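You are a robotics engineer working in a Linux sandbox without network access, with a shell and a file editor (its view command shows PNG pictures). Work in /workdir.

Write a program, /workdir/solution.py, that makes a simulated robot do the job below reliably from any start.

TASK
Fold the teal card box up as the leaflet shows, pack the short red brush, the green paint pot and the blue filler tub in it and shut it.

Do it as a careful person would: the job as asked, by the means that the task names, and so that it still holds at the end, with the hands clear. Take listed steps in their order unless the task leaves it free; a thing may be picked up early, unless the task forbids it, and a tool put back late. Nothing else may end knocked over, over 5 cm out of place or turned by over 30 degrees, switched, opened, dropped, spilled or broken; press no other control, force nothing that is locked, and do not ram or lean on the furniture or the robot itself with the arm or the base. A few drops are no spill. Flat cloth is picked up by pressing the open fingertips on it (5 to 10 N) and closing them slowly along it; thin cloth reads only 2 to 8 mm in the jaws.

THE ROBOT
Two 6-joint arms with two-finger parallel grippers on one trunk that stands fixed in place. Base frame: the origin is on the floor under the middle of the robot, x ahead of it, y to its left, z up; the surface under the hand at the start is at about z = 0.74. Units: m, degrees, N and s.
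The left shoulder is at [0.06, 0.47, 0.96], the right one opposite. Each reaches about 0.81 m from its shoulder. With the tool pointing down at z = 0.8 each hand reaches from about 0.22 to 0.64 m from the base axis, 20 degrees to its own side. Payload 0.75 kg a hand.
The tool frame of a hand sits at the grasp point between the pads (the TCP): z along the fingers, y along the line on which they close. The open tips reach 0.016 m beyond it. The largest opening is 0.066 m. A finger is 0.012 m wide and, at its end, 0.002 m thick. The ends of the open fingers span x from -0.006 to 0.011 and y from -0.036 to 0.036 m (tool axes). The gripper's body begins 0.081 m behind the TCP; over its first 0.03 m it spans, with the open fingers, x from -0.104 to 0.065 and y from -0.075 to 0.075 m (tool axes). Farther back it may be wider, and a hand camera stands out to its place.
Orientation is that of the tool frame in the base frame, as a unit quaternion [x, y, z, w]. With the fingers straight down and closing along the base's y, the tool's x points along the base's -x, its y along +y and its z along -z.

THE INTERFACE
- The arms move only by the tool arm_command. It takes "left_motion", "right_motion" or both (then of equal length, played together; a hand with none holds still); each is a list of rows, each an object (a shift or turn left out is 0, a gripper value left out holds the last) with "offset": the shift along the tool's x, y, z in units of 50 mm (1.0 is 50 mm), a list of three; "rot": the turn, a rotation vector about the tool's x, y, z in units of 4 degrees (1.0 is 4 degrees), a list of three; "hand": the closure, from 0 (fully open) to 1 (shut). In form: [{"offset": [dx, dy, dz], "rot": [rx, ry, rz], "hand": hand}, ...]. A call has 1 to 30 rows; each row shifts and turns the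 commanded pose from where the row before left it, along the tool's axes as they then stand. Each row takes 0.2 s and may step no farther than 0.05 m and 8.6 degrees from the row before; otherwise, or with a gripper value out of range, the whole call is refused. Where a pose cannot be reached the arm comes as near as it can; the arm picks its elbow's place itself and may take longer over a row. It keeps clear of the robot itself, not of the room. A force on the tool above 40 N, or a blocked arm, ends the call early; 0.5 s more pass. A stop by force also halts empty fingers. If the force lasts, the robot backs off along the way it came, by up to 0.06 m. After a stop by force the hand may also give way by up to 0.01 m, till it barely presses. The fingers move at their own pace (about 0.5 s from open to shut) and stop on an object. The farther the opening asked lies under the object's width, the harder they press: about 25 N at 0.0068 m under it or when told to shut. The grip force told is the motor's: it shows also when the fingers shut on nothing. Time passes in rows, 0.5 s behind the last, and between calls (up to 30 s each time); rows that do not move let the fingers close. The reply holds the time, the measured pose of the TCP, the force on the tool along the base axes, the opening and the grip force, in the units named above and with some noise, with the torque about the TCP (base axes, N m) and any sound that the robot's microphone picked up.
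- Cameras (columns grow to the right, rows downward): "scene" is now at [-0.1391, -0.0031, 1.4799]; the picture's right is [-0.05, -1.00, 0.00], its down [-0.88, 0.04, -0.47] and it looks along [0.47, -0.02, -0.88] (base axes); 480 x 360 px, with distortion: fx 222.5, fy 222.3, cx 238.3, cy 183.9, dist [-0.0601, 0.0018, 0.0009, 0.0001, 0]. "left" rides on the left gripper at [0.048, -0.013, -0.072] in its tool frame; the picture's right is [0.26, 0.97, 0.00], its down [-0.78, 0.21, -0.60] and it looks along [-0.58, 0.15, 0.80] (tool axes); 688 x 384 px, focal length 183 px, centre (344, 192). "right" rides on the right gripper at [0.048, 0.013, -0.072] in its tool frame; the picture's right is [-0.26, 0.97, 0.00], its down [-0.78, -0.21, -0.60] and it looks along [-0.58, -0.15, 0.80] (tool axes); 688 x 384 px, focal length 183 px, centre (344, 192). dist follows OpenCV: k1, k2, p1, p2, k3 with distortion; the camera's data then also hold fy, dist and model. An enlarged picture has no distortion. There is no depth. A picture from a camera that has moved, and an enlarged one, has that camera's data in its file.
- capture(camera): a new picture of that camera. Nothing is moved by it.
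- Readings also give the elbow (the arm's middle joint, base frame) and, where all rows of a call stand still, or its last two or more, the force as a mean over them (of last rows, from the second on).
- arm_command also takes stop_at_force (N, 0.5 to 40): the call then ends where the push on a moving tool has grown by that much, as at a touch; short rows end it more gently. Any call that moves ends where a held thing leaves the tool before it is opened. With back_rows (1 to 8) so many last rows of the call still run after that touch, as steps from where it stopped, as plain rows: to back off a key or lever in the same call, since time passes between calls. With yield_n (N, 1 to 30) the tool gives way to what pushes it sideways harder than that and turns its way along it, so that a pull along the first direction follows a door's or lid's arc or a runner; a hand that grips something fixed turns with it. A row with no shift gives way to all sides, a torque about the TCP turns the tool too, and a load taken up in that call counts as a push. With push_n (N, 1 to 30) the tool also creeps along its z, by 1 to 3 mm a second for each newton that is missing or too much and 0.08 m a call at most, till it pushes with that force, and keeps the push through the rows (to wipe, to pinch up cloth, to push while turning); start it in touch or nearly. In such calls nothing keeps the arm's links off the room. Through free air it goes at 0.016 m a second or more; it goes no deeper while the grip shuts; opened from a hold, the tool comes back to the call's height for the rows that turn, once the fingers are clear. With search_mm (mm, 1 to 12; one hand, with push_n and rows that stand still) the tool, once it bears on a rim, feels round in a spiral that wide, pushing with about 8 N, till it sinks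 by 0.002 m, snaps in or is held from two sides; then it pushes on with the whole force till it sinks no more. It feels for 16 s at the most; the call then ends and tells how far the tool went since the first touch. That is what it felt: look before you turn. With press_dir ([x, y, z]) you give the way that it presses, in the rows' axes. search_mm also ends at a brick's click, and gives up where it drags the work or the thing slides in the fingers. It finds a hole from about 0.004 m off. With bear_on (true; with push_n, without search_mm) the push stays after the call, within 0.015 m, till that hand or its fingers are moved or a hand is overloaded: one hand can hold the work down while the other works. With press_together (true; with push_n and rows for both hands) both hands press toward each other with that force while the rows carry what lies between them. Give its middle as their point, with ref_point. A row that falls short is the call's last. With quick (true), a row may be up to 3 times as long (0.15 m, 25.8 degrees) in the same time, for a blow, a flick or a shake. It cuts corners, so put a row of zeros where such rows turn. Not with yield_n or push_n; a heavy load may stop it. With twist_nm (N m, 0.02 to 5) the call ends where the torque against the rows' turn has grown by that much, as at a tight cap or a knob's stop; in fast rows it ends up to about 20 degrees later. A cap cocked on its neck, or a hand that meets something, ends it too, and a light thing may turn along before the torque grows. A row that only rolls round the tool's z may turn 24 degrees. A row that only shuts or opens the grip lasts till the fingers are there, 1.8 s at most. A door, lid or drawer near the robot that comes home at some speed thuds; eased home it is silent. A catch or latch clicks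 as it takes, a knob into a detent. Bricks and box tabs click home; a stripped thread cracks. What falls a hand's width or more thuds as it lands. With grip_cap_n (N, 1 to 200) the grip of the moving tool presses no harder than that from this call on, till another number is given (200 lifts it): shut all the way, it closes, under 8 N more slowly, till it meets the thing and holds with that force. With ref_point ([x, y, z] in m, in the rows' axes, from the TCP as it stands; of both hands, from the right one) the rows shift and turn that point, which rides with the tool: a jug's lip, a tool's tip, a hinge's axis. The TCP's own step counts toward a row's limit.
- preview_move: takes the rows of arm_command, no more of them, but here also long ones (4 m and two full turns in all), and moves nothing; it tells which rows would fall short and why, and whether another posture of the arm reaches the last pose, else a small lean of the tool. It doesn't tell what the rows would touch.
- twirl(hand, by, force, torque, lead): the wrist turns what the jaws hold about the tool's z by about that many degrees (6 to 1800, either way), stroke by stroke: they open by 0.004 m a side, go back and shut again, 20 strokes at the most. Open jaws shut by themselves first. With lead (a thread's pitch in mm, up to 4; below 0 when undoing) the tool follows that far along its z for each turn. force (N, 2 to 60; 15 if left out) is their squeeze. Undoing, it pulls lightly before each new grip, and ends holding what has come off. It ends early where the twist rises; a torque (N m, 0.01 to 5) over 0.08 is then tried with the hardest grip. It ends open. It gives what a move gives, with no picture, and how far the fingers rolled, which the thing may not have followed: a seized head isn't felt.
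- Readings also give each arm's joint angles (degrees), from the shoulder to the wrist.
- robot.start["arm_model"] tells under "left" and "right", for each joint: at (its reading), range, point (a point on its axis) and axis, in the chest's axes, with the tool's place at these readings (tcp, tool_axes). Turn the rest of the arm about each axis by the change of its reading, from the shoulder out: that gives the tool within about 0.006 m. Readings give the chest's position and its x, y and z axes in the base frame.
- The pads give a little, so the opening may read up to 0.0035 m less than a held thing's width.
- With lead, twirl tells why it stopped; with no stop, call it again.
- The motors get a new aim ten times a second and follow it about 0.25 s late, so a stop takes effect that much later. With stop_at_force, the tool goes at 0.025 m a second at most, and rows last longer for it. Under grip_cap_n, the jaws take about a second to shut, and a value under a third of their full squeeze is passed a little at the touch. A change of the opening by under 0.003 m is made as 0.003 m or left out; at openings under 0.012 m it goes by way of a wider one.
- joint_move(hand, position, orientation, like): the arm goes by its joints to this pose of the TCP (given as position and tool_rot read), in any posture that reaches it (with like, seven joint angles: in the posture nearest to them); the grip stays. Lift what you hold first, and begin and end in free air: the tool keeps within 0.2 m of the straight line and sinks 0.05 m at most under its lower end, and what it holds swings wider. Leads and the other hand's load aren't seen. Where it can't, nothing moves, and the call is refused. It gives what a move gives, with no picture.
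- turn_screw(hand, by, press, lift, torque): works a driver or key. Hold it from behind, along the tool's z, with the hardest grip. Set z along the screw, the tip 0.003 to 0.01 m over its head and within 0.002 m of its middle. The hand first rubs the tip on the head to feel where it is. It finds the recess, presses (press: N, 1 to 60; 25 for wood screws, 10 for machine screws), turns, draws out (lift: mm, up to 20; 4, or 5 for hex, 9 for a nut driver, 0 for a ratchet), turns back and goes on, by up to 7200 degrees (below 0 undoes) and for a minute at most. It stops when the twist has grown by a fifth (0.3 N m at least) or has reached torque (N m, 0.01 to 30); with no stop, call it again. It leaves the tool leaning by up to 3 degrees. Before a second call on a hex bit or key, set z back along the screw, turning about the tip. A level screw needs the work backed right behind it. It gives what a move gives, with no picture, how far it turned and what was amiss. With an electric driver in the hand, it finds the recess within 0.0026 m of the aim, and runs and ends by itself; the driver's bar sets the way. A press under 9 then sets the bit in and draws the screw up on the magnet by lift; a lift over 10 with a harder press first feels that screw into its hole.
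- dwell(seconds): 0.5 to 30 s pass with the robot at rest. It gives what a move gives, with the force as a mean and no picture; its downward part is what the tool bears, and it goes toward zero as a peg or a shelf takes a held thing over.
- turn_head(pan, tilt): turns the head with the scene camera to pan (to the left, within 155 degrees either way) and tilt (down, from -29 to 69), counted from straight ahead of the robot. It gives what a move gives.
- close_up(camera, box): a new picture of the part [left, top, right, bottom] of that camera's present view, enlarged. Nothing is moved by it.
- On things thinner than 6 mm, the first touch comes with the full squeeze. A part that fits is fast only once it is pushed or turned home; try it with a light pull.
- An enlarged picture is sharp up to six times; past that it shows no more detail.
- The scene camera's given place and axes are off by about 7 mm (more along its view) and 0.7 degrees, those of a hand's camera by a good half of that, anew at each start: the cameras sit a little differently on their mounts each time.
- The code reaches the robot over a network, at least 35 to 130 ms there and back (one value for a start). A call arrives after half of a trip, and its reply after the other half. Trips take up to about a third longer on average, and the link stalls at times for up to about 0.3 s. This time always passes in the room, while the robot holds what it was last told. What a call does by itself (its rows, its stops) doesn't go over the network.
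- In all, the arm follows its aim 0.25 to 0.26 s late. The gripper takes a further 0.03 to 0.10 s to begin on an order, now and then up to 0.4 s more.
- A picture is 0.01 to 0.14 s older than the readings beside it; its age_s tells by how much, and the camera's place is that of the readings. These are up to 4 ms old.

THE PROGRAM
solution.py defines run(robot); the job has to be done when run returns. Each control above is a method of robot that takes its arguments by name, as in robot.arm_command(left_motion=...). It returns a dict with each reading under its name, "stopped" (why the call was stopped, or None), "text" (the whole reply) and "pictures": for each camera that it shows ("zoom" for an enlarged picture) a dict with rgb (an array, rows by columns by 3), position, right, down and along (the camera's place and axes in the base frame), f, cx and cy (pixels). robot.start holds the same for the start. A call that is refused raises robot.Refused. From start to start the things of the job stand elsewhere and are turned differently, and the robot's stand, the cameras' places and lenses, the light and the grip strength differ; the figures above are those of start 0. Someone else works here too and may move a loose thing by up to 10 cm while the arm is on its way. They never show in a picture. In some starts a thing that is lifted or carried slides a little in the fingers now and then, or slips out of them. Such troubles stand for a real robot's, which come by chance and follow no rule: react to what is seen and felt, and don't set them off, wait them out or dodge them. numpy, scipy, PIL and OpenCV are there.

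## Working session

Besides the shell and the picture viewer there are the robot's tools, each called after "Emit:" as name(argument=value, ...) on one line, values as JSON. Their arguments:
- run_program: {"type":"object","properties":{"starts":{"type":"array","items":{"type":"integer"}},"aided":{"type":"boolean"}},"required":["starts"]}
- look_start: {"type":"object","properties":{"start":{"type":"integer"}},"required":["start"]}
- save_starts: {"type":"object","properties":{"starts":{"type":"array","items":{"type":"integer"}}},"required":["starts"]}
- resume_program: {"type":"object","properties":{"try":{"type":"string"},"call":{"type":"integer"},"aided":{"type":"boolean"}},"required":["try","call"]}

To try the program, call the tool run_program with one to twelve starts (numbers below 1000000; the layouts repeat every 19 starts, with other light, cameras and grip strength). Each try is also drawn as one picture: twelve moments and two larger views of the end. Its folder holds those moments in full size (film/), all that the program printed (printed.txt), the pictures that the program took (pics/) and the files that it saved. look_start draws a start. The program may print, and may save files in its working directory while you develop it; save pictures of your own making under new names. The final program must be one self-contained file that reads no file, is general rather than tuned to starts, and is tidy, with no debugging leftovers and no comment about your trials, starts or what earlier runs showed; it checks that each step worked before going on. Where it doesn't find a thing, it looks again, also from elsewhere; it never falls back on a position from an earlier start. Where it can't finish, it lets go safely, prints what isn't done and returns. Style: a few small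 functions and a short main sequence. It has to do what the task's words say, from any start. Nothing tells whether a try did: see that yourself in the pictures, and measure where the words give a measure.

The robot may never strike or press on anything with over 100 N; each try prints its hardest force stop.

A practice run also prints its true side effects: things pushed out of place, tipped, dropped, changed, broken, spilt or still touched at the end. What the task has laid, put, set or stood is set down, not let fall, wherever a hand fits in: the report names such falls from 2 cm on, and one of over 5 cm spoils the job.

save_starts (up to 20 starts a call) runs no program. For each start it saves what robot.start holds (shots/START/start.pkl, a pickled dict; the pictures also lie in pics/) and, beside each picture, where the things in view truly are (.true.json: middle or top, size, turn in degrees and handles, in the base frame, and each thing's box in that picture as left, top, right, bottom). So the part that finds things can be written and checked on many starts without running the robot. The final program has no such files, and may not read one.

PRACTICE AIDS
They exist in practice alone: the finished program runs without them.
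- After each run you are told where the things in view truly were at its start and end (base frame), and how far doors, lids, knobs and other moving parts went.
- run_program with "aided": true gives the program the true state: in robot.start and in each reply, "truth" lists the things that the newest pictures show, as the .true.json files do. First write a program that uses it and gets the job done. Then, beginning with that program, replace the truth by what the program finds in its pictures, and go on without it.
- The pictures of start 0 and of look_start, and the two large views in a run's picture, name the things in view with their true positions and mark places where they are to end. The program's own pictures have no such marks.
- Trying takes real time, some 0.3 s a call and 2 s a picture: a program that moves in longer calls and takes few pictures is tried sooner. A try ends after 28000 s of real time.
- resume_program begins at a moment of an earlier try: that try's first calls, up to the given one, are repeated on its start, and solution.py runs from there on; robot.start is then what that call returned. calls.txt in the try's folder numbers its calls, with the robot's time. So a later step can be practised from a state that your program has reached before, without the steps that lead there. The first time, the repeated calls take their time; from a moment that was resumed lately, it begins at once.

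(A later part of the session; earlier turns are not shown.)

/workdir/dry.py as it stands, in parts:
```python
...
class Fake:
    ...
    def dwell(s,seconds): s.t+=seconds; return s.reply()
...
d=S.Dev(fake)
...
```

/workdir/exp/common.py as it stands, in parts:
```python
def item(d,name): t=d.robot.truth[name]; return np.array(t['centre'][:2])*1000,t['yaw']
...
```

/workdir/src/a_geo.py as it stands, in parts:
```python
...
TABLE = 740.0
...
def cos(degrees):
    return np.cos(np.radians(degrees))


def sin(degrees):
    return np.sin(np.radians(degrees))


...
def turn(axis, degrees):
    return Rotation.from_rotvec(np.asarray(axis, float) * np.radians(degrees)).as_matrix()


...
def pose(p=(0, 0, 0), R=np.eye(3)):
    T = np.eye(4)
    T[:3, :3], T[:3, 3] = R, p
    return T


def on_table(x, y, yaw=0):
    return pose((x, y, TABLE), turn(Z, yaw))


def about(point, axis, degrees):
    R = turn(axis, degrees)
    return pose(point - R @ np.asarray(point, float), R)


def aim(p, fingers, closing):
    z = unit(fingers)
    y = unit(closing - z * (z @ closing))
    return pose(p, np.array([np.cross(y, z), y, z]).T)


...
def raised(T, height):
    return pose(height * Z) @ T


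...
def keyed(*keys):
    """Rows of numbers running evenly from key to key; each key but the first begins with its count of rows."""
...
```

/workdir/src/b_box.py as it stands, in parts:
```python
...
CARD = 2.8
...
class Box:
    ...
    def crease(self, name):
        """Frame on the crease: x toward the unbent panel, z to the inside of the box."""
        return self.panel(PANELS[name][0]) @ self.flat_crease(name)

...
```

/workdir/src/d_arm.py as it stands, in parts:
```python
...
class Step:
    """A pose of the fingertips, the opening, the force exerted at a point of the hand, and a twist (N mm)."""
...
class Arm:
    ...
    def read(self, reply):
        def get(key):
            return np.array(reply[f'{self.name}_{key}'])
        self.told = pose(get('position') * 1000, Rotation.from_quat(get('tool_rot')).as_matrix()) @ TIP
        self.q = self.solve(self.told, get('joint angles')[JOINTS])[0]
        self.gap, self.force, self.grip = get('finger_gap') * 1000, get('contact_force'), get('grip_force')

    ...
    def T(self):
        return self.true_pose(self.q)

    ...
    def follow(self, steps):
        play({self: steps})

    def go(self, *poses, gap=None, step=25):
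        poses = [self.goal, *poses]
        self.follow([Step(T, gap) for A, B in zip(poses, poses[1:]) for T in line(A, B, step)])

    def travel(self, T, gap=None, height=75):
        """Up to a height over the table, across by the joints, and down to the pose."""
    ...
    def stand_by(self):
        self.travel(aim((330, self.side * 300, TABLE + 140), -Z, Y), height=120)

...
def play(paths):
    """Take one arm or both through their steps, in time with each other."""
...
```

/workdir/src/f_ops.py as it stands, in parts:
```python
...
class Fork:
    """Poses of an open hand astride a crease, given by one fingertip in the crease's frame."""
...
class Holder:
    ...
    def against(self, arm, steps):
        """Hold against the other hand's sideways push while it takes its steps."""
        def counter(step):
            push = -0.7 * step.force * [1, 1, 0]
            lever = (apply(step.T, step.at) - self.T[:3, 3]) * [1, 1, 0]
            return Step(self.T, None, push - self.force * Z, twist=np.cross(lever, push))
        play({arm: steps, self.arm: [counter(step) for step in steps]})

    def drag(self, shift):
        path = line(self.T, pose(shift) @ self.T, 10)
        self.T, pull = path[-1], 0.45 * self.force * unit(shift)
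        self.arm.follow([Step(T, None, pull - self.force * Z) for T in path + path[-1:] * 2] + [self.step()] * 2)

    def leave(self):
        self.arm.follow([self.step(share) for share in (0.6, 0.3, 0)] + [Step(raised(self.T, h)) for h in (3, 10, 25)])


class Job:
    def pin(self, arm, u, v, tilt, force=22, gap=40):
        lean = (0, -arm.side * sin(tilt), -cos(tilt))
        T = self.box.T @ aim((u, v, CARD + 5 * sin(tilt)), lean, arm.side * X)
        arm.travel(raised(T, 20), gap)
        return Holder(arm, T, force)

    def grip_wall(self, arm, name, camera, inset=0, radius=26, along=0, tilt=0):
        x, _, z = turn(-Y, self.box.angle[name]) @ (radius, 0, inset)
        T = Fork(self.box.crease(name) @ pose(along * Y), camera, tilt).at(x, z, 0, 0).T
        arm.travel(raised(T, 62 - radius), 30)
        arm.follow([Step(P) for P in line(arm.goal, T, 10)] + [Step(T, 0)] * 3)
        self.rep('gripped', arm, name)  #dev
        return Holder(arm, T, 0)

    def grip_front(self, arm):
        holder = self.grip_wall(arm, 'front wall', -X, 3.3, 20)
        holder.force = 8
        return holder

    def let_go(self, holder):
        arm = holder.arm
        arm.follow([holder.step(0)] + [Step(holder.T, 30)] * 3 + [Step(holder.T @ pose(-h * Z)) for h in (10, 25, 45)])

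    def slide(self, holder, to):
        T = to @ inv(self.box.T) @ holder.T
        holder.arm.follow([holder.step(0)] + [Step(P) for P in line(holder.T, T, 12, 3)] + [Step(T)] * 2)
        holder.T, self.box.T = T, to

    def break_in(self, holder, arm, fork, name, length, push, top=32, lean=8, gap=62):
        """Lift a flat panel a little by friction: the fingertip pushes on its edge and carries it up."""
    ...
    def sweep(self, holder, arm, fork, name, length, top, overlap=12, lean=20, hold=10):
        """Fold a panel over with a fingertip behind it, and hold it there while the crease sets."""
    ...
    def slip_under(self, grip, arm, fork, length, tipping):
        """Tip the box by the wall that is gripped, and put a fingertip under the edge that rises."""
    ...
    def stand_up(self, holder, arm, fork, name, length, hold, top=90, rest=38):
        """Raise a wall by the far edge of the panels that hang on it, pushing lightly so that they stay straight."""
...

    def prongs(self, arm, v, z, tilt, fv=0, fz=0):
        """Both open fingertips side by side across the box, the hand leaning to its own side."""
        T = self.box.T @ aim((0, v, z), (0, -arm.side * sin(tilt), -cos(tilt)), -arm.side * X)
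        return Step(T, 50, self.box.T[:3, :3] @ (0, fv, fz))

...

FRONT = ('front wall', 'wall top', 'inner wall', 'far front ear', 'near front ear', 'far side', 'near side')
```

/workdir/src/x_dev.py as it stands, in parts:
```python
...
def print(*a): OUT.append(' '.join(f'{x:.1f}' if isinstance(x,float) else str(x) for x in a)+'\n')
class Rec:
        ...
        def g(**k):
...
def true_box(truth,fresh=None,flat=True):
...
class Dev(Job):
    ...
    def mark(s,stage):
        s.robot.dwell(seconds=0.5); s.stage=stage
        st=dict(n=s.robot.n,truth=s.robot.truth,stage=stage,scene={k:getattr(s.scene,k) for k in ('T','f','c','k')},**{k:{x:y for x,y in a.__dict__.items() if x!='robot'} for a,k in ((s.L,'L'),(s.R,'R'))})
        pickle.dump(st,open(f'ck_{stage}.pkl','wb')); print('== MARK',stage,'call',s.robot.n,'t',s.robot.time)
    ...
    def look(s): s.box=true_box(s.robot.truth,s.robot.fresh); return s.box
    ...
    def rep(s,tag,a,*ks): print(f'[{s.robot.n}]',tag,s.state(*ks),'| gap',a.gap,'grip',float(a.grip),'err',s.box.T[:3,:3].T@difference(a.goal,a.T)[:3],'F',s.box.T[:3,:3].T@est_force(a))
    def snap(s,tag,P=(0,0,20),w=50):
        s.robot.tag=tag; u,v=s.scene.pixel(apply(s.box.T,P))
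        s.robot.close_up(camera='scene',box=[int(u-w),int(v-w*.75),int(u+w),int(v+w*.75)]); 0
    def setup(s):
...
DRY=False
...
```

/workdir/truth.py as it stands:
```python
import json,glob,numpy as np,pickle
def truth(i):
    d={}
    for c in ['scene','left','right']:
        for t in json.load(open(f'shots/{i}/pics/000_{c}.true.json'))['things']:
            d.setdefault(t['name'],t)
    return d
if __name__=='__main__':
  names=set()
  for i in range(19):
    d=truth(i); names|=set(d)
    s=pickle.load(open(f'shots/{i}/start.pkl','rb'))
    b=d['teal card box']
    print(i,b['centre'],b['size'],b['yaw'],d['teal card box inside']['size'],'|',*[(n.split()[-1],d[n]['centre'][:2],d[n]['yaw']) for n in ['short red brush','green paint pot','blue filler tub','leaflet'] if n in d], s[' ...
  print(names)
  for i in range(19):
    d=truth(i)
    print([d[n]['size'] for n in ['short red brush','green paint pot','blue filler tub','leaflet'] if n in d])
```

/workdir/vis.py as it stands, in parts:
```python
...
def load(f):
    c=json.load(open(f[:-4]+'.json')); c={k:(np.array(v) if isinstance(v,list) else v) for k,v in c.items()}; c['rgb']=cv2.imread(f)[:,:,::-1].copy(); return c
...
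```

```bash
cd /workdir && cat exp/common.py exp/f6.py exp/f9.py exp/f10.py exp/f11.py exp/f12.py && ./o | tail -60 && cat src/c_vis.py && cat dry.py
```

```text
def item(d,name): t=d.robot.truth[name]; return np.array(t['centre'][:2])*1000,t['yaw']
def move_item(d,name,to):
    L=d.L; p,yaw=item(d,name); G=aim((*p,TABLE+10),-Z,Y); P=aim((*to,TABLE+10.5),-Z,Y)
    L.travel(raised(G,45),66); L.go(G,step=12); L.follow([Step(G,0)]*4); d.rep('grip',L,'-')
    L.travel(raised(P,10),height=50); L.go(P,step=4); L.follow([Step(P,66)]*3); L.go(raised(P,60)); print(item(d,name))
def wall(d,name,u,v,hold):
    L,R=d.L,d.R
    d.look(); h=d.pin(L,u,hold,33,gap=58); d.look(); d.rep('pinned',L,'-')
    fork=lambda tilt=8:Fork(d.look().crease(name)@pose((0,v*(1 if 'far' in name else -1),0)),-Y,tilt)
    d.break_in(h,R,fork(),name,45.2,15,58); d.snap('broken'); R.picture()
    d.sweep(h,R,fork(16 if 'far' in name else 8),name,45.2,151); R.picture(); R.go(raised(R.goal,40)); h.leave(); L.stand_by()
def experiment(d):
    L,R=d.L,d.R
    if DRY: d.setup(); d.box.T=on_table(337,-27,8)
    h=d.pin(R,0,-40,20,12,50); h.drag(on_table(322,-70)[:3,3]-d.look().T[:3,3]); h.leave(); R.stand_by(); d.rep('dragged',R,'-')
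    if DRY: d.box.T=on_table(322,-70,8)
    wall(d,'far side',-15,-60,-5); d.look(); d.carry_by_wall(R,'far side',-Y,on_table(380,-70,-6)); R.stand_by()
    wall(d,'near side',25,0,55); d.look(); d.carry_by_wall(R,'near side',-Y,on_table(355,-25,0)); d.mark('sides')
    d.look(); h=d.pin(R,0,-66,28,20); d.rep('pinned',R)
    for n in ('far front ear','near front ear'): d.look(); d.fold_ear(h,L,n,46)
    d.break_in(h,L,Fork(d.look().crease('front wall'),-X),'front wall',97,8,75); d.rep('broken',L); d.look(); d.mark('front')
    d.roll_front(h,L); L.follow([Step(L.goal,30)]*4); d.rep('open',L); L.follow([Step(L.goal,60)]*3); L.go(raised(L.goal,50)); h.leave(); R.stand_by(); d.snap('end'); d.mark('rolled')
def experiment(d):
    L,R=d.L,d.R
    if DRY: d.setup(); d.box.T=on_table(355,-25,0); d.box.angle.update({'far side':90,'near side':90})
    d.look(); h=d.pin(R,0,-66,28,20); d.rep('pinned',R)
    for n in ('far front ear','near front ear'): d.look(); d.fold_ear(h,L,n,46)
    h.leave(); d.look(); fork=Fork(d.box.crease('front wall'),-X); L.travel(fork.at(111,40,40,62).T,62)
    g=d.grip_wall(R,'near side',-Y); d.slip_under(g,L,fork,97,about((100,0,0),Y,9)); d.let_go(g); d.rep('let go',L)
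    h=d.pin(R,0,-66,28,20); d.rep('pinned',L)
    d.stand_up(h,L,fork,'front wall',97,3); d.rep('broken',L); d.look(); d.mark('front')
    if d.box.angle['front wall']<30: return
    d.roll_front(h,L); L.follow([Step(L.goal,30)]*4); d.rep('open',L); L.follow([Step(L.goal,60)]*3); L.go(raised(L.goal,50)); h.leave(); R.stand_by(); d.snap('end'); d.mark('rolled')
def experiment(d):
    L,R=d.L,d.R
    h=d.held(R,20)
    d.roll_front(h,L); d.snap('sq',(0,70,20)); h.leave(); R.jump(R.goal); d.rep('free',R)
    if d.look().angle['wall top']<78: return
    g=Holder(L,L.goal,8)
    for n in ('far back ear','near back ear'): d.look(); d.fold_ear(g,R,n,40)
    d.look(); d.slide(g,on_table(340,85)); d.let_go(g); L.jump(L.goal); R.stand_by(); d.snap('ears'); d.rep('slid',L); d.mark('backears')
def wing(d,h,name,tilt):
    R=d.R
    fork=lambda tilt:Fork(d.look().crease(name)@pose((0,-50*(1 if 'far' in name else -1),0)),-Y,tilt)
    d.break_in(h,R,fork(8),name,36.7,15)
    d.sweep(h,R,fork(tilt),name,36.7,150,10); R.go(raised(R.goal,40))
def experiment(d):
    L,R=d.L,d.R
    if DRY: d.setup(); d.box.T=on_table(340,80,0); d.box.angle.update({n:90 for n in d.box.angle if 'side' in n or 'ear ' in n[4:] or n.endswith('ear') or n in FRONT})
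    d.look(); h=d.pin(L,0,-198,31,gap=58); d.rep('pinned',L); wing(d,h,"far wing",16); R.stand_by()
    h.force=12; h.drag(on_table(372,85)[:3,3]-d.look().T[:3,3]); h.leave(); d.rep('dragged',L)
    if DRY: d.box.T=on_table(372,85)
    d.look(); h=d.pin(L,13,-198,31,gap=58); wing(d,h,'near wing',8); h.leave(); R.stand_by(); d.rep('wings',L); d.snap('wings',(0,-200,20)); d.mark('wings')
    d.look(); h=d.pin(L,13,-178,30,gap=58); fork=Fork(d.look().crease('flap'),-X)
    d.break_in(h,R,fork,'flap',36.5,15); d.sweep(h,R,fork,'flap',36.5,158,10); R.go(raised(R.goal,40)); h.leave(); R.stand_by(); d.snap('flap',(0,-200,20)); d.mark('flap')
def pack(d,name,u,v,z):
    L=d.L; p,yaw=item(d,name); yaw=(yaw+90)%180-90 if 'brush' in name else 0
    G=aim((*p,TABLE+z),-Z,turn(Z,yaw)@Y); P=d.box.T@aim((u,v,z+CARD+0.5),-Z,Y)
    L.travel(raised(G,45),66,height=70); L.go(G,step=12); L.follow([Step(G,0)]*4); d.rep('grip',L,'-'); w=L.gap
    L.travel(raised(P,8),height=z+56); L.go(P,step=4); L.follow([Step(P,min(66,w+14))]*3); L.go(raised(P,60)); print(item(d,name))
def experiment(d):
    L,R=d.L,d.R
    if DRY: d.setup(); d.box.T=on_table(363,84,0); d.box.angle.update({n:90 for n in d.box.angle if n not in ('lid','back wall')})
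    if d.stage!='packed':
        d.look(); g=d.grip_front(L); d.slide(g,on_table(360,0)); d.rep('slid',L); d.look()
        fork=Fork(d.box.crease('back wall'),-X)
        d.slip_under(g,R,fork,210,about((0,88,0),-X,4.5)); d.stand_up(g,R,fork,'back wall',210,8,98,55); R.stand_by(); d.let_go(g); d.look()
        pack(d,'short red brush',0,-42,4); pack(d,'blue filler tub',36,16,8); pack(d,'green paint pot',-36,16,8); L.stand_by()
        d.snap('packed',(0,-50,50),80); d.mark('packed')
    d.look(); d.rep('back',L); g=d.grip_wall(L,'far side',-Y,0,30,46,-30); g.force=8
    d.shut(g,R); d.snap('end',(0,0,40),60)
[239] gripped box [363.5  83.5   0.2] [-0.1  0.   2. ] F=90? | gap 8.5 grip 25.4 err [ 2.2  0.  -0.8] F [-1.8  1.6  3. ]
[240] slid box [361.4   0.9   0.4] [ 0.3 -0.   0.2] F=90? T=80 I=100 FL=95 fS=90 fF=90? fB=88 fW=94 nS=90 nF=90? nB=90 nW=91 | gap 8.5 grip 25.2 err [ 2.2  1.3 -0.3] F [ 0.9 -2.5 -4.3]
[242] tipped box [359.9  -0.5   6.8] [-4.6  0.1 -0. ] F=90? T=80 I=100 B=-2 FL=95 fS=90 fF=90? fB=88 fW=94 nS=90 nF=90? nB=90 nW=91 | gap 8.5 grip 24.8 err [ 1.2 -0.4 -1.2] F [-3.3  3.2  6. ]
[245] under box [361.6   2.5   0.3] [0.  0.1 0.4] F=90 T=80 I=100 B=2 L=2 FL=95 fS=90 fF=90? fB=88 fW=94 nS=90 nF=90? nB=90? nW=91 | gap 61.7 grip 0.1 err [1.5 1.5 0.5] F [-3.3 -3.   3.1]
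[247] stand box [361.7   2.3   0.7] [-0.7 -0.   0.4] F=90 T=80 I=100 B=15? L=12 FL=95 fS=90 fF=90? fB=88 fW=94 nS=90 nF=90? nB=90 nW=91 | gap 62.1 grip 1.2 err [-0.3  0.2 -0.3] F [-1.5  0.2  0.2]
[248] stand box [361.7   2.1   1.5] [-1.2 -0.   0.4] F=90 T=81 I=100 B=40? L=14 FL=95 fS=90 fF=90? fB=88 fW=94 nS=90 nF=90? nB=90 nW=91 | gap 61.9 grip 0.5 err [-0.3  0.1  0.6] F [0.1 0.7 0.4]
[249] stand box [361.8   1.9  -0.1] [-0.2  0.   0.6] F=90 T=81 I=100 B=90 L=11 FL=95 fS=90 fF=90? fB=90 fW=94 nS=90 nF=90? nB=90? nW=91 | gap 61.9 grip 0.2 err [-0.9  2.   0.7] F [ 2.1  3.8 -1.5]
[251] held box [361.8   1.8   0.2] [-0.4  0.1  0.6] F=90 T=81 I=100 B=90 L=11 FL=95 fS=90 fF=90? fB=90 fW=94 nS=90 nF=90? nB=90? nW=91 | gap 61.9 grip 0.2 err [-0.9  2.   0.7] F [ 2.1  3.8 -1.5]
[252] rest box [361.8   1.7  -0.1] [-0.2  0.   0.6] F=90 T=81 I=100 B=41? FL=95 fS=90 fF=90? fB=88 fW=94 nS=90 nF=90? nB=90 nW=91 | gap 61.7 grip 0.0 err [-1.4  0.3 -0.3] F [-3.5 -4.   6.5]
[257] grip box [361.9   1.6  -0.2] [-0.  -0.1  0.6]  | gap 19.6 grip 25.4 err [ 2.3  2.3 -1.7] F [-5.2  1.1  9.6]
(array([364., -41.]), 1.0)
[264] grip box [361.9   1.6  -0.2] [-0.  -0.   0.6]  | gap 48.8 grip 24.7 err [-0.   2.9 -2.4] F [-3.2  0.4  5.6]
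(array([399.,  16.]), 42.0)
[271] grip box [361.9   1.6  -0.3] [-0.1  0.1  0.6]  | gap 40.9 grip 25.2 err [ 1.1  0.6 -1.9] F [-2.3  3.6 10. ]
(array([326.,  16.]), 1.0)
== MARK packed call 278 t 664.8
[278] back box [361.9   1.6  -0.3] [-0.1 -0.   0.6] F=89 T=80 I=98 B=41 FL=95 fS=90? fF=90? fB=88 fW=94 nS=90? nF=90? nB=90 nW=91 | gap 54.7 grip 0.2 err [ 0.9  1.1 -1. ] F [-1.3  0.1  2.3]
[280] gripped box [360.4   1.1  -0.2] [-0.1 -0.1  0.8] fS=90 | gap 2.0 grip 25.4 err [-1.  -1.9 -0.8] F [-3.6  5.1  2.8]
[282] upright box [360.2   1.3  -0.3] [-0.1 -0.1  0.7] F=89 T=80 I=98 B=87 L=6 FL=95 fS=90 fF=90? fB=89 fW=94 nS=90? nF=90? nB=90 nW=91 | gap 49.9 grip 0.0 err [-3.5  1.5 -0.8] F [-2.5 -3.5  3.7]
[283] 25 box [360.2   1.1  -0.2] [-0.1 -0.   0.7] F=89 T=80 I=98 B=91 L=37 FL=95 fS=90 fF=90? fB=90 fW=94 nS=90? nF=90? nB=90 nW=91 | gap 49.9 grip 0.6 err [-1.4  0.8 -2.4] F [-1.8 -2.6  3.2]
[287] let go box [360.2   1.4  -0.2] [-0.1 -0.   0.7] F=89 T=80 I=98 B=91 L=38 FL=95 fS=90 fF=90? fB=90 fW=94 nS=90? nF=90? nB=90 nW=91 | gap 49.9 grip 0.6 err [-1.4  0.8 -2.4] F [-1.8 -2.6  3.2]
[288] 74 box [360.4   2.4  -0.2] [-0.1  0.   1. ] F=89 T=80 I=98 B=91 L=75 FL=95 fS=90 fF=90? fB=90? fW=94 nS=90 nF=90? nB=90 nW=91 | gap 49.9 grip 0.0 err [-0.1 -1.  -1.8] F [-0.   0.7 -0.3]
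[289] tuck box [360.4   2.4  -0.2] [-0.1  0.   1. ] F=89 T=80 I=98 B=90 L=75 FL=109 fS=90 fF=90? fB=90? fW=94 nS=90 nF=90? nB=90 nW=91 | gap 49.9 grip 0.1 err [ 0.6 -0.8 -1. ] F [-2.6  2.5  7.8]
[291] lid 77 box [360.4   2.5  -0.2] [-0.1  0.   1. ] F=89 T=80 I=98 B=90 L=79 FL=112 fS=90 fF=90? fB=90? fW=94 nS=90 nF=90? nB=90 nW=91 | gap 49.9 grip 0.0 err [-0.3 -1.  -2.3] F [-1.6 -1.6  1.9]
[292] lid 80 box [360.4   2.5  -0.2] [-0.1  0.   1. ] F=89 T=80 I=98 B=89 L=83 FL=120 fS=90 fF=90? fB=90? fW=94 nS=90 nF=90? nB=90 nW=91 | gap 49.7 grip 0.0 err [-0.2 -1.4 -2.6] F [-1.7 -2.   1.3]
[295] lid 90 box [360.4   2.3  -0.2] [-0.1  0.   1. ] F=89 T=80 I=98 B=90 L=92 FL=95 fS=90 fF=90? fB=90? fW=94 nS=90 nF=90? nB=90 nW=91 | gap 49.7 grip 0.1 err [-0.5 -0.8 -2.7] F [-2.2 -4.  -2.1]
[296] press 6 box [360.4   2.3  -0.2] [-0.1  0.   1. ] F=89 T=80 I=98 B=90 L=92 FL=95 fS=90 fF=90? fB=90? fW=94 nS=90 nF=90? nB=90 nW=91 | gap 49.9 grip 0.1 err [-0.5 -0.5 -3. ] F [-0.6 -0.9 -1.7]
[297] press 12 box [360.4   2.3  -0.2] [-0.1  0.   1. ] F=89 T=80 I=98 B=90 L=92 FL=95 fS=90 fF=90? fB=90? fW=94 nS=90 nF=90? nB=90 nW=91 | gap 49.9 grip 0.4 err [-0.2 -0.3 -3.5] F [-2.  -3.3 -4.5]
[299] eased box [360.4   2.5  -0.2] [-0.1  0.   1. ] F=89 T=81 I=98 B=87 L=85 FL=95 fS=90 fF=90? fB=90? fW=94 nS=90 nF=90? nB=90 nW=91 | gap 49.7 grip 0.1 err [-1.2  1.6  1.1] F [-0.5 -1.5  3.3]
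[300] free box [360.4   2.4  -0.2] [-0.1  0.   1. ] F=89 T=81 I=98 B=75 L=60 FL=95 fS=90? fF=90? fB=89 fW=94 nS=90 nF=90? nB=89 nW=91 | gap 49.9 grip 0.2 err [-0.3  1.  -1. ] F [-1.8 -2.8  7.4]
[301] later box [360.4   2.5  -0.2] [-0.1  0.1  1. ] F=89 T=81 I=98 B=74 L=60 FL=95 fS=90? fF=90? fB=89 fW=94 nS=90 nF=90? nB=89 nW=91 | gap 49.9 grip 0.2 err [-0.3  1.  -1. ] F [-1.8 -2.8  7.4]
# ---------------------------------------------------------------- pictures

class Picture:
    def __init__(self, data):
        self.rgb = data['rgb'].astype(np.float32)
        self.T = pose(np.array(data['position']) * 1000,
                      orthonormal(np.array([data['right'], data['down'], data['along']]).T))
        self.f = np.array([data['f'], data.get('fy', data['f'])])
        self.c = np.array([data['cx'], data['cy']]) - 0.5
        self.k = data.get('dist', [0, 0])
        self.smooth = cv2.GaussianBlur(self.rgb, (0, 0), 0.8)
        self.teal = self.smooth[..., 1:].mean(-1) - self.smooth[..., 0]

    def pixel(self, P, T=None):
        P = apply(inv(self.T if T is None else T), P)
        x = P[..., :2] / np.maximum(P[..., 2:], 1)
        r = np.minimum((x ** 2).sum(-1, keepdims=True), 3)
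        return x * (1 + self.k[0] * r + self.k[1] * r * r) * self.f + self.c

    def inside(self, p, margin=4):
        h, w = self.teal.shape
        return (p[..., 0] > margin) & (p[..., 0] < w - 1 - margin) & (p[..., 1] > margin) & (p[..., 1] < h - 1 - margin)


def sample(image, p):
    return map_coordinates(image, [p[..., 1], p[..., 0]], order=1, mode='nearest')


HALF_OUTLINE = [
    [(0, 183.5), (29.5, 183.5), (31, 186.5), (63.5, 186.5), (65, 183.5), (81.3, 183.5), (84, 133)],
    [(89.5, 144), (120, 144), (130, 124), (130, 85), (131.7, 85), (131.7, -84.5), (130, -84.5), (130, -117),
     (120, -136), (89.5, -136)],
    [(82.2, -138), (95, -143.5), (105, -156), (118.6, -179), (118.6, -274), (82.2, -288), (82.2, -295), (77, -295),
     (65.2, -331.5), (0, -331.5)],
    [(30, 79), (65.5, 79)], [(65.5, 83.3), (30, 83.3)]]


def blank_outline():
    points, normals = [], []
    for side in (1, -1):
        for line in HALF_OUTLINE:
            line = np.array(line, float) * [side, 1]
            for a, b in zip(line[:-1], line[1:]):
                t = unit(b - a)
                for s in np.arange(3, np.linalg.norm(b - a) - 2.9, 3):
                    points.append([*(a + t * s), CARD])
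                    normals.append([-side * t[1], side * t[0], 0])
    return np.array(points), np.array(normals)


def teal_edges(pic, T, P, N, reach):
    p = pic.pixel(P, T)
    t = unit(pic.pixel(P + np.cross(N, Z), T) - p + 1e-9)
    n = np.stack([-t[:, 1], t[:, 0]], 1)
    n *= np.sign(((pic.pixel(P + N, T) - p) * n).sum(1))[:, None]
    s = np.arange(-reach - 2, reach + 2.1, 0.5)
    profile = sample(pic.teal, p[:, None] + s[:, None] * n[:, None])
    drop = (profile[:, :-4] - profile[:, 4:]) * (profile[:, :-4] > 20)
    i, k = np.arange(len(P)), drop.argmax(1).clip(1, len(s) - 6)
    a, b, c = drop[i, k - 1], drop[i, k], drop[i, k + 1]
    off = s[k + 2] + 0.25 * (a - c) / np.minimum(a - 2 * b + c, -1e-6)
    ok = pic.inside(p) & (apply(inv(T), P)[:, 2] > 30) & (b > 12) & (abs(off) < reach + 0.5)
    if reach > 5:
        ok &= sample(pic.teal, p + (off + 5)[:, None] * n) < 3
    return ok, p + off[:, None] * n, n


def locate_camera(pic, T, reaches=(30, 20, 12, 8, 5, 3, 2, 2)):
    """Pose of the camera over the flat blank and its information matrix, from a first guess T."""
    P, N = blank_outline()
    for reach in reaches:
        ok, found, n = teal_edges(pic, T, P, N, reach)
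        if ok.sum() < 30:
            return None
        for _ in range(4):
            def miss(x):
                return ((pic.pixel(P[ok], T @ nudge(x)) - found[ok]) * n[ok]).sum(1)
            r = miss(np.zeros(6))
            J = np.stack([(miss(e * 0.01) - r) / 0.01 for e in np.eye(6)], 1)
            w = 1 / (1 + (r / (reach / 5 + 0.1)) ** 2)
            A = J.T @ (J * w[:, None])
            T = T @ nudge(-np.linalg.solve(A + np.eye(6) * reach * 0.01, J.T @ (w * r)))
    return (T, A, (abs(r) < 1).sum()) if (abs(r) < 1).mean() > 0.75 else None


#!/usr/bin/env python3
"""dry.py start [-v]: kinematic run of solution.py with clearance checks per call"""
import sys,pickle,numpy as np
from scipy.spatial import cKDTree
from scipy.spatial.transform import Rotation
import solution as S
from truth import truth
def cube(x,y,s,d=8):
    g=[np.linspace(a,b,max(2,int((b-a)/d)+1)) for a,b in (x,y,s)]; P=np.stack(np.meshgrid(*g,indexing='ij'),-1)
    m=np.ones(P.shape[:3],bool); m[1:-1,1:-1,1:-1]=0; return P[m]*[1,1,-1]
def body(side): return np.vstack([cube((-25,25),(-75,75),(97,125)),cube((15,63),(-25-13*side,25-13*side),(72,115)),cube((-107,0),(-25,25),(122,170)),cube((-30,30),(-35,35),(125,240))])
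BODY={1:body(1),-1:body(-1)}
def fingers(gap):
    P=[]
    for s in np.arange(0,97,4.):
        w=min(5+.3*s,25); t=min(2+.38*s,30)
        for x in np.linspace(-w,w,5):
            for y in (0,t): P+=[(x,gap/2+y,-s),(x,-gap/2-y,-s)]
    return np.array(P)
def box_cloud(box):
    out={}
    for n,(_,_,_,o) in S.PANELS.items():
        o=np.array(o,np.float32); g=np.stack(np.meshgrid(np.arange(o[:,0].min(),o[:,0].max(),5),np.arange(o[:,1].min(),o[:,1].max(),5)),-1).reshape(-1,2)
        g=np.array([p for p in g if S.cv2.pointPolygonTest(o,(float(p[0]),float(p[1])),False)>=0]+[a+(b-a)*t for a,b in zip(o,np.roll(o,1,0)) for t in np.linspace(0,1,20)])
        out[n]=np.c_[g,np.full(len(g),1.4)]
    return out
CLOUD=box_cloud(None)
class Fake:
    Refused=RuntimeError
    def __init__(s,n):
        s.start=pickle.load(open(f'shots/{n}/start.pkl','rb')); s.start['truth']=list(truth(n).values()); s.steps=[]; s.t=0; s.arms={}; s.gap={'left':66,'right':66}; s.n=0
    def reply(s):
        r={'stopped':None,'time_s':s.t,'text':''}
        for n,a in s.arms.items():
            T=a.chain(a.aimed)[0]@S.inv(S.TIP)
            r.update({n+'_position':T[:3,3]/1000,n+'_tool_rot':Rotation.from_matrix(T[:3,:3]).as_quat(),n+'_joint angles':np.insert(a.aimed,2,0),n+'_finger_gap':s.gap[n]/1000,n+'_contact_force':[0,0,0],n+'_grip_force':0})
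        return r
    def arm_command(s,**k):
        s.t+=0.7+0.2*max(len(v) for a,v in k.items() if a.endswith('motion'))
        if s.steps:
            W={}
            def low(k,v,info=''):
                if k not in W or v<W[k][0]: W[k]=(v,info)
            box=DEV[0].box; cl={n:S.apply(box.panel(n),P) for n,P in CLOUD.items()}; names=np.concatenate([[n]*len(P) for n,P in cl.items()]); tree=cKDTree(np.vstack(list(cl.values())))
            for a,T,gap,q in s.steps:
                if gap is not None: s.gap[a.name]=gap
                B=S.apply(T,BODY[a.side]); F=S.apply(T,fingers(s.gap[a.name])); o=s.arms['left' if a.name=='right' else 'right']; O=S.apply(o.goal,np.vstack([BODY[o.side],fingers(s.gap[o.name])])); A=np.vstack([B,F])
                low('hands',cKDTree(O).query(A)[0].min()); low('platform',np.maximum(A[:,0]-175,A[:,2]-833).min()); low('table',B[:,2].min()-740)
                dd,ii=tree.query(B); low('body-box',dd.min(),names[ii[dd.argmin()]])
                low('reach',600-np.linalg.norm(T[:3,3]-216*T[:3,2]-[60,470*a.side,960])); low('J5',min(q[4],126-q[4])); low('J46',175-max(abs(q[3]),abs(q[5]))); low('maxx',600-A[A[:,2]<900,0].max(initial=0))
            lim=dict(hands=30,platform=12,table=15,reach=25,J5=20,J46=8,maxx=60); lim['body-box']=10
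            bad={k:v for k,v in W.items() if v[0]<lim[k] or '-v' in sys.argv}
            import inspect
            if bad: S.print('  !!',a.name,'/'.join(f'{f.function}:{f.lineno}' for f in inspect.stack()[3:7] if f.function not in("follow","against","experiment",'run','<module>')),' '.join(f'{k}={v[0]:.0f}{v[1]}' for k,v in bad.items()),'q',q.round())
        s.steps=[]; return s.reply()
    def joint_move(s,**k): s.t+=2; return s.reply()
    def turn_head(s,**k): return s.reply()
    def dwell(s,seconds): s.t+=seconds; return s.reply()
    def capture(s,camera): return {'pictures':{camera:s.start['pictures'][camera]}}
    def close_up(s,camera,box): return {'pictures':{'zoom':s.start['pictures'][camera]}}
DEV=[]; fake=Fake(int(sys.argv[1])); S.DRY=True; S.RESUME=None
old=S.Arm.command_for
def cf(a,step):
    r=old(a,step); fake.steps.append((a,step.T,step.gap,a.aimed)); return r
S.Arm.command_for=cf
di=S.Dev.__init__
def init(d,robot): di(d,robot); fake.arms={'left':d.L,'right':d.R}; DEV.append(d); d.box=S.true_box(d.robot.truth)
S.Dev.__init__=init; S.Dev.look=lambda d:d.box; S.Dev.rep=lambda *a:None; S.Dev.snap=lambda *a,**k:None; S.Dev.mark=lambda d,st:S.print('== mark',st,'t',fake.t)
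d=S.Dev(fake)
try: S.experiment(d)
except Exception:
    import traceback; S.print(traceback.format_exc()[-700:])
print(''.join(S.OUT),'time',round(fake.t))
```

```bash
cd /workdir && ls runs runs/038_start0 runs/038_start0/film; cat runs/038_start0/printed.txt | tail -40; ls start0/pics shots/0 shots/0/pics; python3 -c "
import json;d=json.load(open('shots/0/pics/000_scene.true.json'));
for t in (d if isinstance(d,list) else d.get('things',d)): print(t)" | cut -c1-420
```

```text
runs:
002_start0
003_start14
004_start10
004_start11
005_start0
006_start0
007_start0
008_start1
008_start15
008_start9
009_start0
010_start17
011_start0
012_start0
013_start0
014_start0
015_start0
016_start5
017_start0
018_start0
019_start0
020_start0
021_start0
022_start0
023_start0
024_start0
025_start0
026_start0
027_start0
028_start0
029_start0
030_start0
031_start0
032_start0
033_start0
034_start0
035_start0
036_start0
037_start0
038_start0

runs/038_start0:
calls.txt
ck_packed.pkl
film
film.png
log.pkl
out.txt
pics
printed.txt
solution.py

runs/038_start0/film:
00_576s.png
01_576s.png
02_613s.png
03_613s.png
04_646s.png
05_646s.png
06_681s.png
07_681s.png
08_718s.png
09_718s.png
10_729s.png
11_729s.png
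shots/0:
pics
start.pkl

shots/0/pics:
000_left.json
000_left.png
000_left.true.json
000_right.json
000_right.png
000_right.true.json
000_scene.json
000_scene.png
000_scene.true.json

start0/pics:
000_left.json
000_left.png
000_right.json
000_right.png
000_scene.json
000_scene.png
{'name': 'teal card box', 'centre': [0.324, -0.05, 0.741], 'size': [0.173, 0.173, 0.003], 'yaw': -160.0, 'tilt': 0, 'foot_top_z': [0.74, 0.743], 'box': [215, 143, 273, 190]}
{'name': 'short red brush', 'centre': [0.38, 0.311, 0.748], 'size': [0.119, 0.024, 0.017], 'yaw': -38.0, 'tilt': 0, 'foot_top_z': [0.74, 0.757], 'box': [140, 145, 165, 168]}
{'name': 'teal card box inside', 'top': [0.325, -0.051, 0.743], 'size': [0.146, 0.136], 'yaw': -160.0}
{'name': 'green paint pot', 'centre': [0.413, 0.16, 0.757], 'size': [0.042, 0.042, 0.034], 'yaw': 0.0, 'tilt': 0, 'foot_top_z': [0.74, 0.774], 'box': [184, 141, 196, 153]}
{'name': 'blue filler tub', 'centre': [0.491, 0.271, 0.754], 'size': [0.05, 0.05, 0.028], 'yaw': 42.0, 'tilt': 0, 'foot_top_z': [0.74, 0.768], 'box': [159, 126, 172, 140]}
{'name': 'teal card box left front ear', 'centre': [0.388, 0.093, 0.742], 'handles': [[0.372, 0.11, 0.742]], 'moves': 'turns', 'axis': [0.94, 0.34, 0.0], 'pivot': [0.399, 0.066, 0.742], 'now': -0.0, 'shut_open': [90.0, 0.0], 'box': [200, 148, 215, 160]}
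{'name': 'teal card box inner wall', 'centre': [0.269, 0.101, 0.742], 'handles': [[0.264, 0.114, 0.742]], 'moves': 'turns', 'axis': [0.94, 0.34, 0.0], 'pivot': [0.277, 0.08, 0.742], 'now': -0.0, 'shut_open': [90.0, 0.0], 'box': [193, 161, 215, 191]}
{'name': 'teal card box wall top', 'centre': [0.278, 0.077, 0.742], 'moves': 'turns', 'axis': [0.94, 0.34, 0.0], 'pivot': [0.279, 0.074, 0.742], 'now': -0.0, 'shut_open': [90.0, 0.0], 'box': [204, 160, 217, 190]}
{'name': 'teal card box right side', 'centre': [0.222, -0.087, 0.741], 'moves': 'turns', 'axis': [-0.34, 0.94, 0.0], 'pivot': [0.243, -0.079, 0.741], 'now': 0.0, 'shut_open': [90.0, 0.0], 'box': [238, 177, 278, 190]}
{'name': 'leaflet', 'centre': [0.644, 0.089, 0.873], 'size': [0.42, 0.193, 0.265], 'yaw': -90.0, 'tilt': 0, 'foot_top_z': [0.74, 1.005], 'box': [145, 45, 259, 126]}
{'name': 'teal card box front wall', 'centre': [0.287, 0.053, 0.742], 'moves': 'turns', 'axis': [0.94, 0.34, 0.0], 'pivot': [0.294, 0.032, 0.741], 'now': 0.0, 'shut_open': [90.0, 0.0], 'box': [204, 156, 230, 190]}
{'name': 'teal card box back wall', 'centre': [0.362, -0.152, 0.741], 'moves': 'turns', 'axis': [-0.94, -0.34, 0.0], 'pivot': [0.354, -0.131, 0.741], 'now': 0.0, 'shut_open': [90.0, 0.0], 'box': [255, 140, 284, 176]}
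{'name': 'teal card box right front ear', 'centre': [0.183, 0.018, 0.742], 'handles': [[0.18, 0.04, 0.742]], 'moves': 'turns', 'axis': [0.94, 0.34, 0.0], 'pivot': [0.193, -0.009, 0.741], 'now': 0.0, 'shut_open': [90.0, 0.0]}
{'name': 'teal card box right back ear', 'centre': [0.259, -0.189, 0.741], 'handles': [[0.27, -0.206, 0.741]], 'moves': 'turns', 'axis': [-0.94, -0.34, 0.0], 'pivot': [0.25, -0.166, 0.741], 'now': 0.0, 'shut_open': [90.0, 0.0], 'box': [273, 173, 288, 186]}
{'name': 'teal card box left side', 'centre': [0.427, -0.012, 0.741], 'moves': 'turns', 'axis': [0.34, -0.94, 0.0], 'pivot': [0.405, -0.02, 0.741], 'now': 0.0, 'shut_open': [90.0, 0.0], 'box': [212, 136, 254, 156]}
{'name': 'teal card box left back ear', 'centre': [0.464, -0.114, 0.742], 'handles': [[0.462, -0.135, 0.742]], 'moves': 'turns', 'axis': [-0.94, -0.34, 0.0], 'pivot': [0.456, -0.09, 0.741], 'now': 0.0, 'shut_open': [90.0, 0.0], 'box': [250, 134, 264, 142]}
```

```bash
cd /workdir && python3 - <<'E'
s=open('src/f_ops.py').read()
i=s.index("    def prongs(self"); j=s.index("FRONT = ('front wall'")
new='''    def on_lid(self, wall, lid, u, reach, depth):
        """Frame at a point beside the lid: x across the box, y toward the flap, z out of the lid's top."""
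        hinge = self.box.T @ pose((0, -86.5, CARD / 2), turn(X, 180 - wall)) @ pose(45 * Y, turn(X, -lid))
        return hinge @ pose((u, reach, CARD / 2 - depth))

    def astride(self, wall, lid, reach, tilt, u, down=0, squeeze=0):
        """The right hand with one fingertip on the lid and the other beside the far wing."""
        frame = self.on_lid(wall, lid, u, reach, -5 * abs(sin(wall + lid + tilt)))
        hand = self.box.T[:3, :3] @ turn(X, tilt) @ turn(Y, 20) @ aim(0, -Z, X)[:3, :3]
        return Step(pose(frame[:3, 3], hand) @ pose(33 * Y), 66, frame[:3, :3] @ (-squeeze, 0, -down), 33 * Y * np.sign(squeeze - 0.1))

    def beside(self, lid, wing, clear=0, squeeze=0):
        """The left hand, shut, with its tip on the near wing."""
        u = 81.9 + 23 * cos(wing) + CARD / 2 + 5 + clear
        frame = self.on_lid(90, lid, -u, 110, CARD / 2 + 23 * sin(wing))
        hand = self.box.T[:3, :3] @ turn(Y, -27) @ aim(0, -Z, Y)[:3, :3]
        return Step(pose(frame[:3, 3], hand), 0, squeeze * frame[:3, 0])

    def shut(self, holder):
        L, R = self.L, self.R
        start = self.box.angle['back wall'] - 12
        R.travel(self.astride(start, 0, 190, 50, 52).T, 66, height=150)
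        holder.against(R, [self.astride(*key) for key in keyed((start, 0, 190, 50, 52, 0), (3, start, 0, 150, 50, 52, 0),
                                                               (5, 60, 0, 145, 50, 52, 0.5), (6, 90, 0, 130, 48, 52, 1.5))])
        self.rep('upright', R)  #dev
        holder.against(R, [self.astride(90, *key) for key in keyed((0, 130, 48, 52, 1.5), (7, 34, 110, 46, 52, 2.5))])
        self.rep('34', R)  #dev
        self.let_go(holder)
        L.go(pose((0, 40, 0)) @ L.goal)
        L.go(self.beside(34, 50, 40).T, gap=0)
        self.box.T = self.box.T if DRY else true_box(self.robot.truth, self.robot.fresh).T  #dev
        L.go(self.beside(34, 50, 10).T, gap=0)
        self.rep('beside', L)  #dev
        self.snap('beside', (0, 0, 60), 80)  #dev

        def both(keys):
            play({R: [self.astride(90, lid, 110, tilt, u, down, squeeze) for lid, tilt, u, down, _, _, squeeze in keys],
                  L: [self.beside(lid, wing, clear, squeeze) for lid, _, _, _, wing, clear, squeeze in keys]})
        both(keyed((34, 46, 52, 2.5, 50, 10, 0), (2, 34, 46, 42, 2, 50, 0, 0.5), (6, 36, 46, 18, 1.5, 100, 0, 9), (2, 36, 46, 18, 1.5, 100, 0, 9)))
        self.rep('squeezed', R)  #dev
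        self.rep('squeezed', L)  #dev
        self.snap('squeezed', (0, 0, 60), 80)  #dev
        both(keyed((36, 46, 18, 1.5, 100, 0, 9), (8, 64, 28, 18, 3, 100, 0, 9)))
        self.rep('64', R)  #dev
        self.rep('64', L)  #dev
        both(keyed((64, 28, 18, 3, 100, 0, 9), (4, 64, 28, 36, 3, 85, 10, 0)))
        self.rep('in', R)  #dev
        self.snap('in', (0, 0, 60), 80)  #dev
        L.go(pose((-15, 30, 30)) @ L.goal, pose((-15, 170, 60)) @ L.goal)
        self.box.T = self.box.T if DRY else true_box(self.robot.truth, self.robot.fresh).T  #dev
        for a, b in ((64, 74), (74, 80), (80, 90)):
            R.follow([self.astride(90, lid, 110, 25, 36, 5) for lid in np.linspace(a, b, 4)[1:]])
            self.rep(f'lid {b}', R)  #dev
            if not DRY and b == 80 and true_box(self.robot.truth).angle['flap'] < 80: return  #dev
        for force in (10, 18):
            R.follow([self.astride(90, 90, 110, 25, 36, force)] * 6)
            self.rep(f'press {force}', R)  #dev
        self.robot.dwell(seconds=8)
        R.follow([self.astride(90, lid, 110, 25, 36, force) for lid, force in keyed((90, 10), (3, 90, 1), (4, 82, 0))])
        self.rep('eased', R)  #dev
        R.go(raised(R.goal, 60))
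        self.rep('free', R)  #dev
        for _ in range(3):  #dev
            self.robot.dwell(seconds=10)  #dev
            self.snap('later', (0, 0, 40), 60)  #dev
            self.rep('later', R)  #dev


'''
open('src/f_ops.py','w').write(s[:i]+new+s[j:])
E
cat > exp/f13.py <<'E'
def wing(d,h,name,tilt):
    R=d.R
    fork=lambda tilt:Fork(d.look().crease(name)@pose((0,-50*(1 if 'far' in name else -1),0)),-Y,tilt)
    d.break_in(h,R,fork(8),name,36.7,15,36)
    d.sweep(h,R,fork(tilt),name,36.7,92,10,hold=4); R.go(raised(R.goal,40))
def pack(d,name,u,v,z):
    L=d.L; p,yaw=item(d,name); yaw=(yaw+90)%180-90 if 'brush' in name else 0
    G=aim((*p,TABLE+z),-Z,turn(Z,yaw)@Y); P=d.box.T@aim((u,v,z+CARD+0.5),-Z,Y)
    L.travel(raised(G,45),66,height=70); L.go(G,step=12); L.follow([Step(G,0)]*4); d.rep('grip',L,'-'); w=L.gap
    L.travel(raised(P,8),height=z+56); L.go(P,step=4); L.follow([Step(P,min(66,w+14))]*3); L.go(raised(P,60)); print(item(d,name))
def experiment(d):
    L,R=d.L,d.R
    if DRY: d.setup(); d.box.T=on_table(340,80,0); d.box.angle.update({n:90 for n in d.box.angle if 'side' in n or 'ear ' in n[4:] or n.endswith('ear') or n in FRONT})
    if d.stage!='packed':
        d.look(); h=d.pin(L,0,-198,31,gap=58); d.rep('pinned',L); wing(d,h,"far wing",16); R.stand_by()
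        h.force=12; h.drag(on_table(372,85)[:3,3]-d.look().T[:3,3]); h.leave(); d.rep('dragged',L)
        if DRY: d.box.T=on_table(372,85)
        d.look(); h=d.pin(L,13,-198,31,gap=58); wing(d,h,'near wing',8); h.leave(); R.stand_by(); d.rep('wings',L); d.snap('wings',(0,-200,20))
        d.look(); h=d.pin(L,13,-178,30,gap=58); fork=Fork(d.look().crease('flap'),-X)
        d.break_in(h,R,fork,'flap',36.5,15,36); d.sweep(h,R,fork,'flap',36.5,166,10); R.go(raised(R.goal,40)); h.leave(); R.stand_by(); d.snap('flap',(0,-200,20))
        d.look(); g=d.grip_front(L); d.slide(g,on_table(340,20)); d.rep('slid',L); d.look()
        fork=Fork(d.box.crease('back wall'),-X)
        d.slip_under(g,R,fork,210,about((0,88,0),-X,4.5)); d.stand_up(g,R,fork,'back wall',210,8,98,55); R.stand_by(); d.let_go(g); d.look()
        pack(d,'short red brush',0,-42,4); pack(d,'blue filler tub',36,16,8); pack(d,'green paint pot',-36,16,8); L.stand_by()
        d.snap('packed',(0,-50,50),80); d.mark('packed')
    d.look(); d.rep('back',L); g=d.grip_wall(L,'near side',-Y,0,30,-46,-30); g.force=8
    d.shut(g); d.snap('end',(0,0,40),60)
E
./mk f13 && ./dry.py 0 -v | tail -32
```

```text
  !! left travel:375/stand_by:389 hands=186 platform=67 table=160 body-box=113near side reach=89 J5=55 J46=115 maxx=242 q [ 32.   2. 121.   0.  57.  32.]
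== mark packed t 266.3
  !! left travel:375/grip_wall:536 hands=281 platform=34 table=116 body-box=87near side reach=244 J5=21 J46=69 maxx=260 q [ 57.  21. 120.  50.  21. 102.]
  !! left grip_wall:537 hands=287 platform=10 table=84 body-box=55near side reach=246 J5=18 J46=76 maxx=271 q [ 57.  26. 120.  63.  18.  89.]
  !! right travel:375/shut:717 hands=299 platform=129 table=92 body-box=82lid reach=156 J5=44 J46=108 maxx=64 q [ 6. 34. 98. 50. 78. 62.]
  !! left shut:718 hands=162 platform=10 table=72 body-box=37lid reach=86 J5=18 J46=84 maxx=64 q [ 57.  26. 120.  63.  18.  89.]
  !! left shut:721 hands=113 platform=10 table=84 body-box=9far wing reach=53 J5=18 J46=77 maxx=73 q [ 57.  26. 120.  63.  18.  89.]
  !! left let_go:548/shut:723 hands=113 platform=10 table=84 body-box=55near side reach=246 J5=18 J46=77 maxx=272 q [ 54.  17. 124.  52.  22.  98.]
  !! left go:365/shut:724 hands=138 platform=33 table=123 body-box=97wall top reach=279 J5=22 J46=82 maxx=272 q [ 50.  13. 131.  58.  22.  88.]
  !! left go:365/shut:725 hands=134 platform=26 table=131 body-box=104front wall reach=127 J5=23 J46=57 maxx=273 q [ 85.  28.  88. -30.  64.  98.]
  !! left go:365/shut:727 hands=140 platform=32 table=163 body-box=140near wing reach=124 J5=63 J46=78 maxx=369 q [ 81.  29.  87. -30.  63.  95.]
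  !! left both:732/shut:734 hands=93 platform=42 table=126 body-box=9far wing reach=53 J5=56 J46=77 maxx=73 q [ 78.  29.  88. -31.  60.  92.]
  !! left both:732/shut:738 hands=65 platform=17 table=110 body-box=10far wing reach=22 J5=51 J46=54 maxx=98 q [ 77.  30.  98. -34.  51.  98.]
  !! left both:732/shut:741 hands=79 platform=17 table=110 body-box=39far wing reach=10 J5=47 J46=52 maxx=80 q [ 79.  29.  98. -34.  52. 100.]
  !! left go:365/shut:744 hands=111 platform=24 table=125 body-box=120near side reach=176 J5=48 J46=73 maxx=363 q [ 75.  -4. 135. -36.  48.  99.]
  !! right shut:747 hands=211 platform=195 table=117 body-box=41far wing reach=-1 J5=43 J46=48 maxx=80 q [ 45.  67.  28.  32.  83. 127.]
  !! right shut:747 hands=211 platform=195 table=107 body-box=34far wing reach=-2 J5=43 J46=48 maxx=80 q [ 45.  69.  26.  32.  83. 127.]
dir/solution.py", line 361, in follow
    play({self: steps})
    ~~~~^^^^^^^^^^^^^^^
  File "/workdir/solution.py", line 442, in play
    plan = [[(arm.command_for(step), step.gap) for arm, step in zip(arms, steps)] for steps in zip(*paths.values())]
              ~~~~~~~~~~~~~~~^^^^^^
  File "/workdir/./dry.py", line 64, in cf
    r=old(a,step); fake.steps.append((a,step.T,step.gap,a.aimed)); return r
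  File "/workdir/solution.py", line 342, in command_for
    q = self.joints_for(step.T, self.aimed)
  File "/workdir/solution.py", line 305, in joints_for
    raise Trouble(f'the {self.name} hand cannot reach {T[:3, 3].round()}')
solution.Trouble: the right hand cannot reach [407.  47. 792.]

 time 305
```

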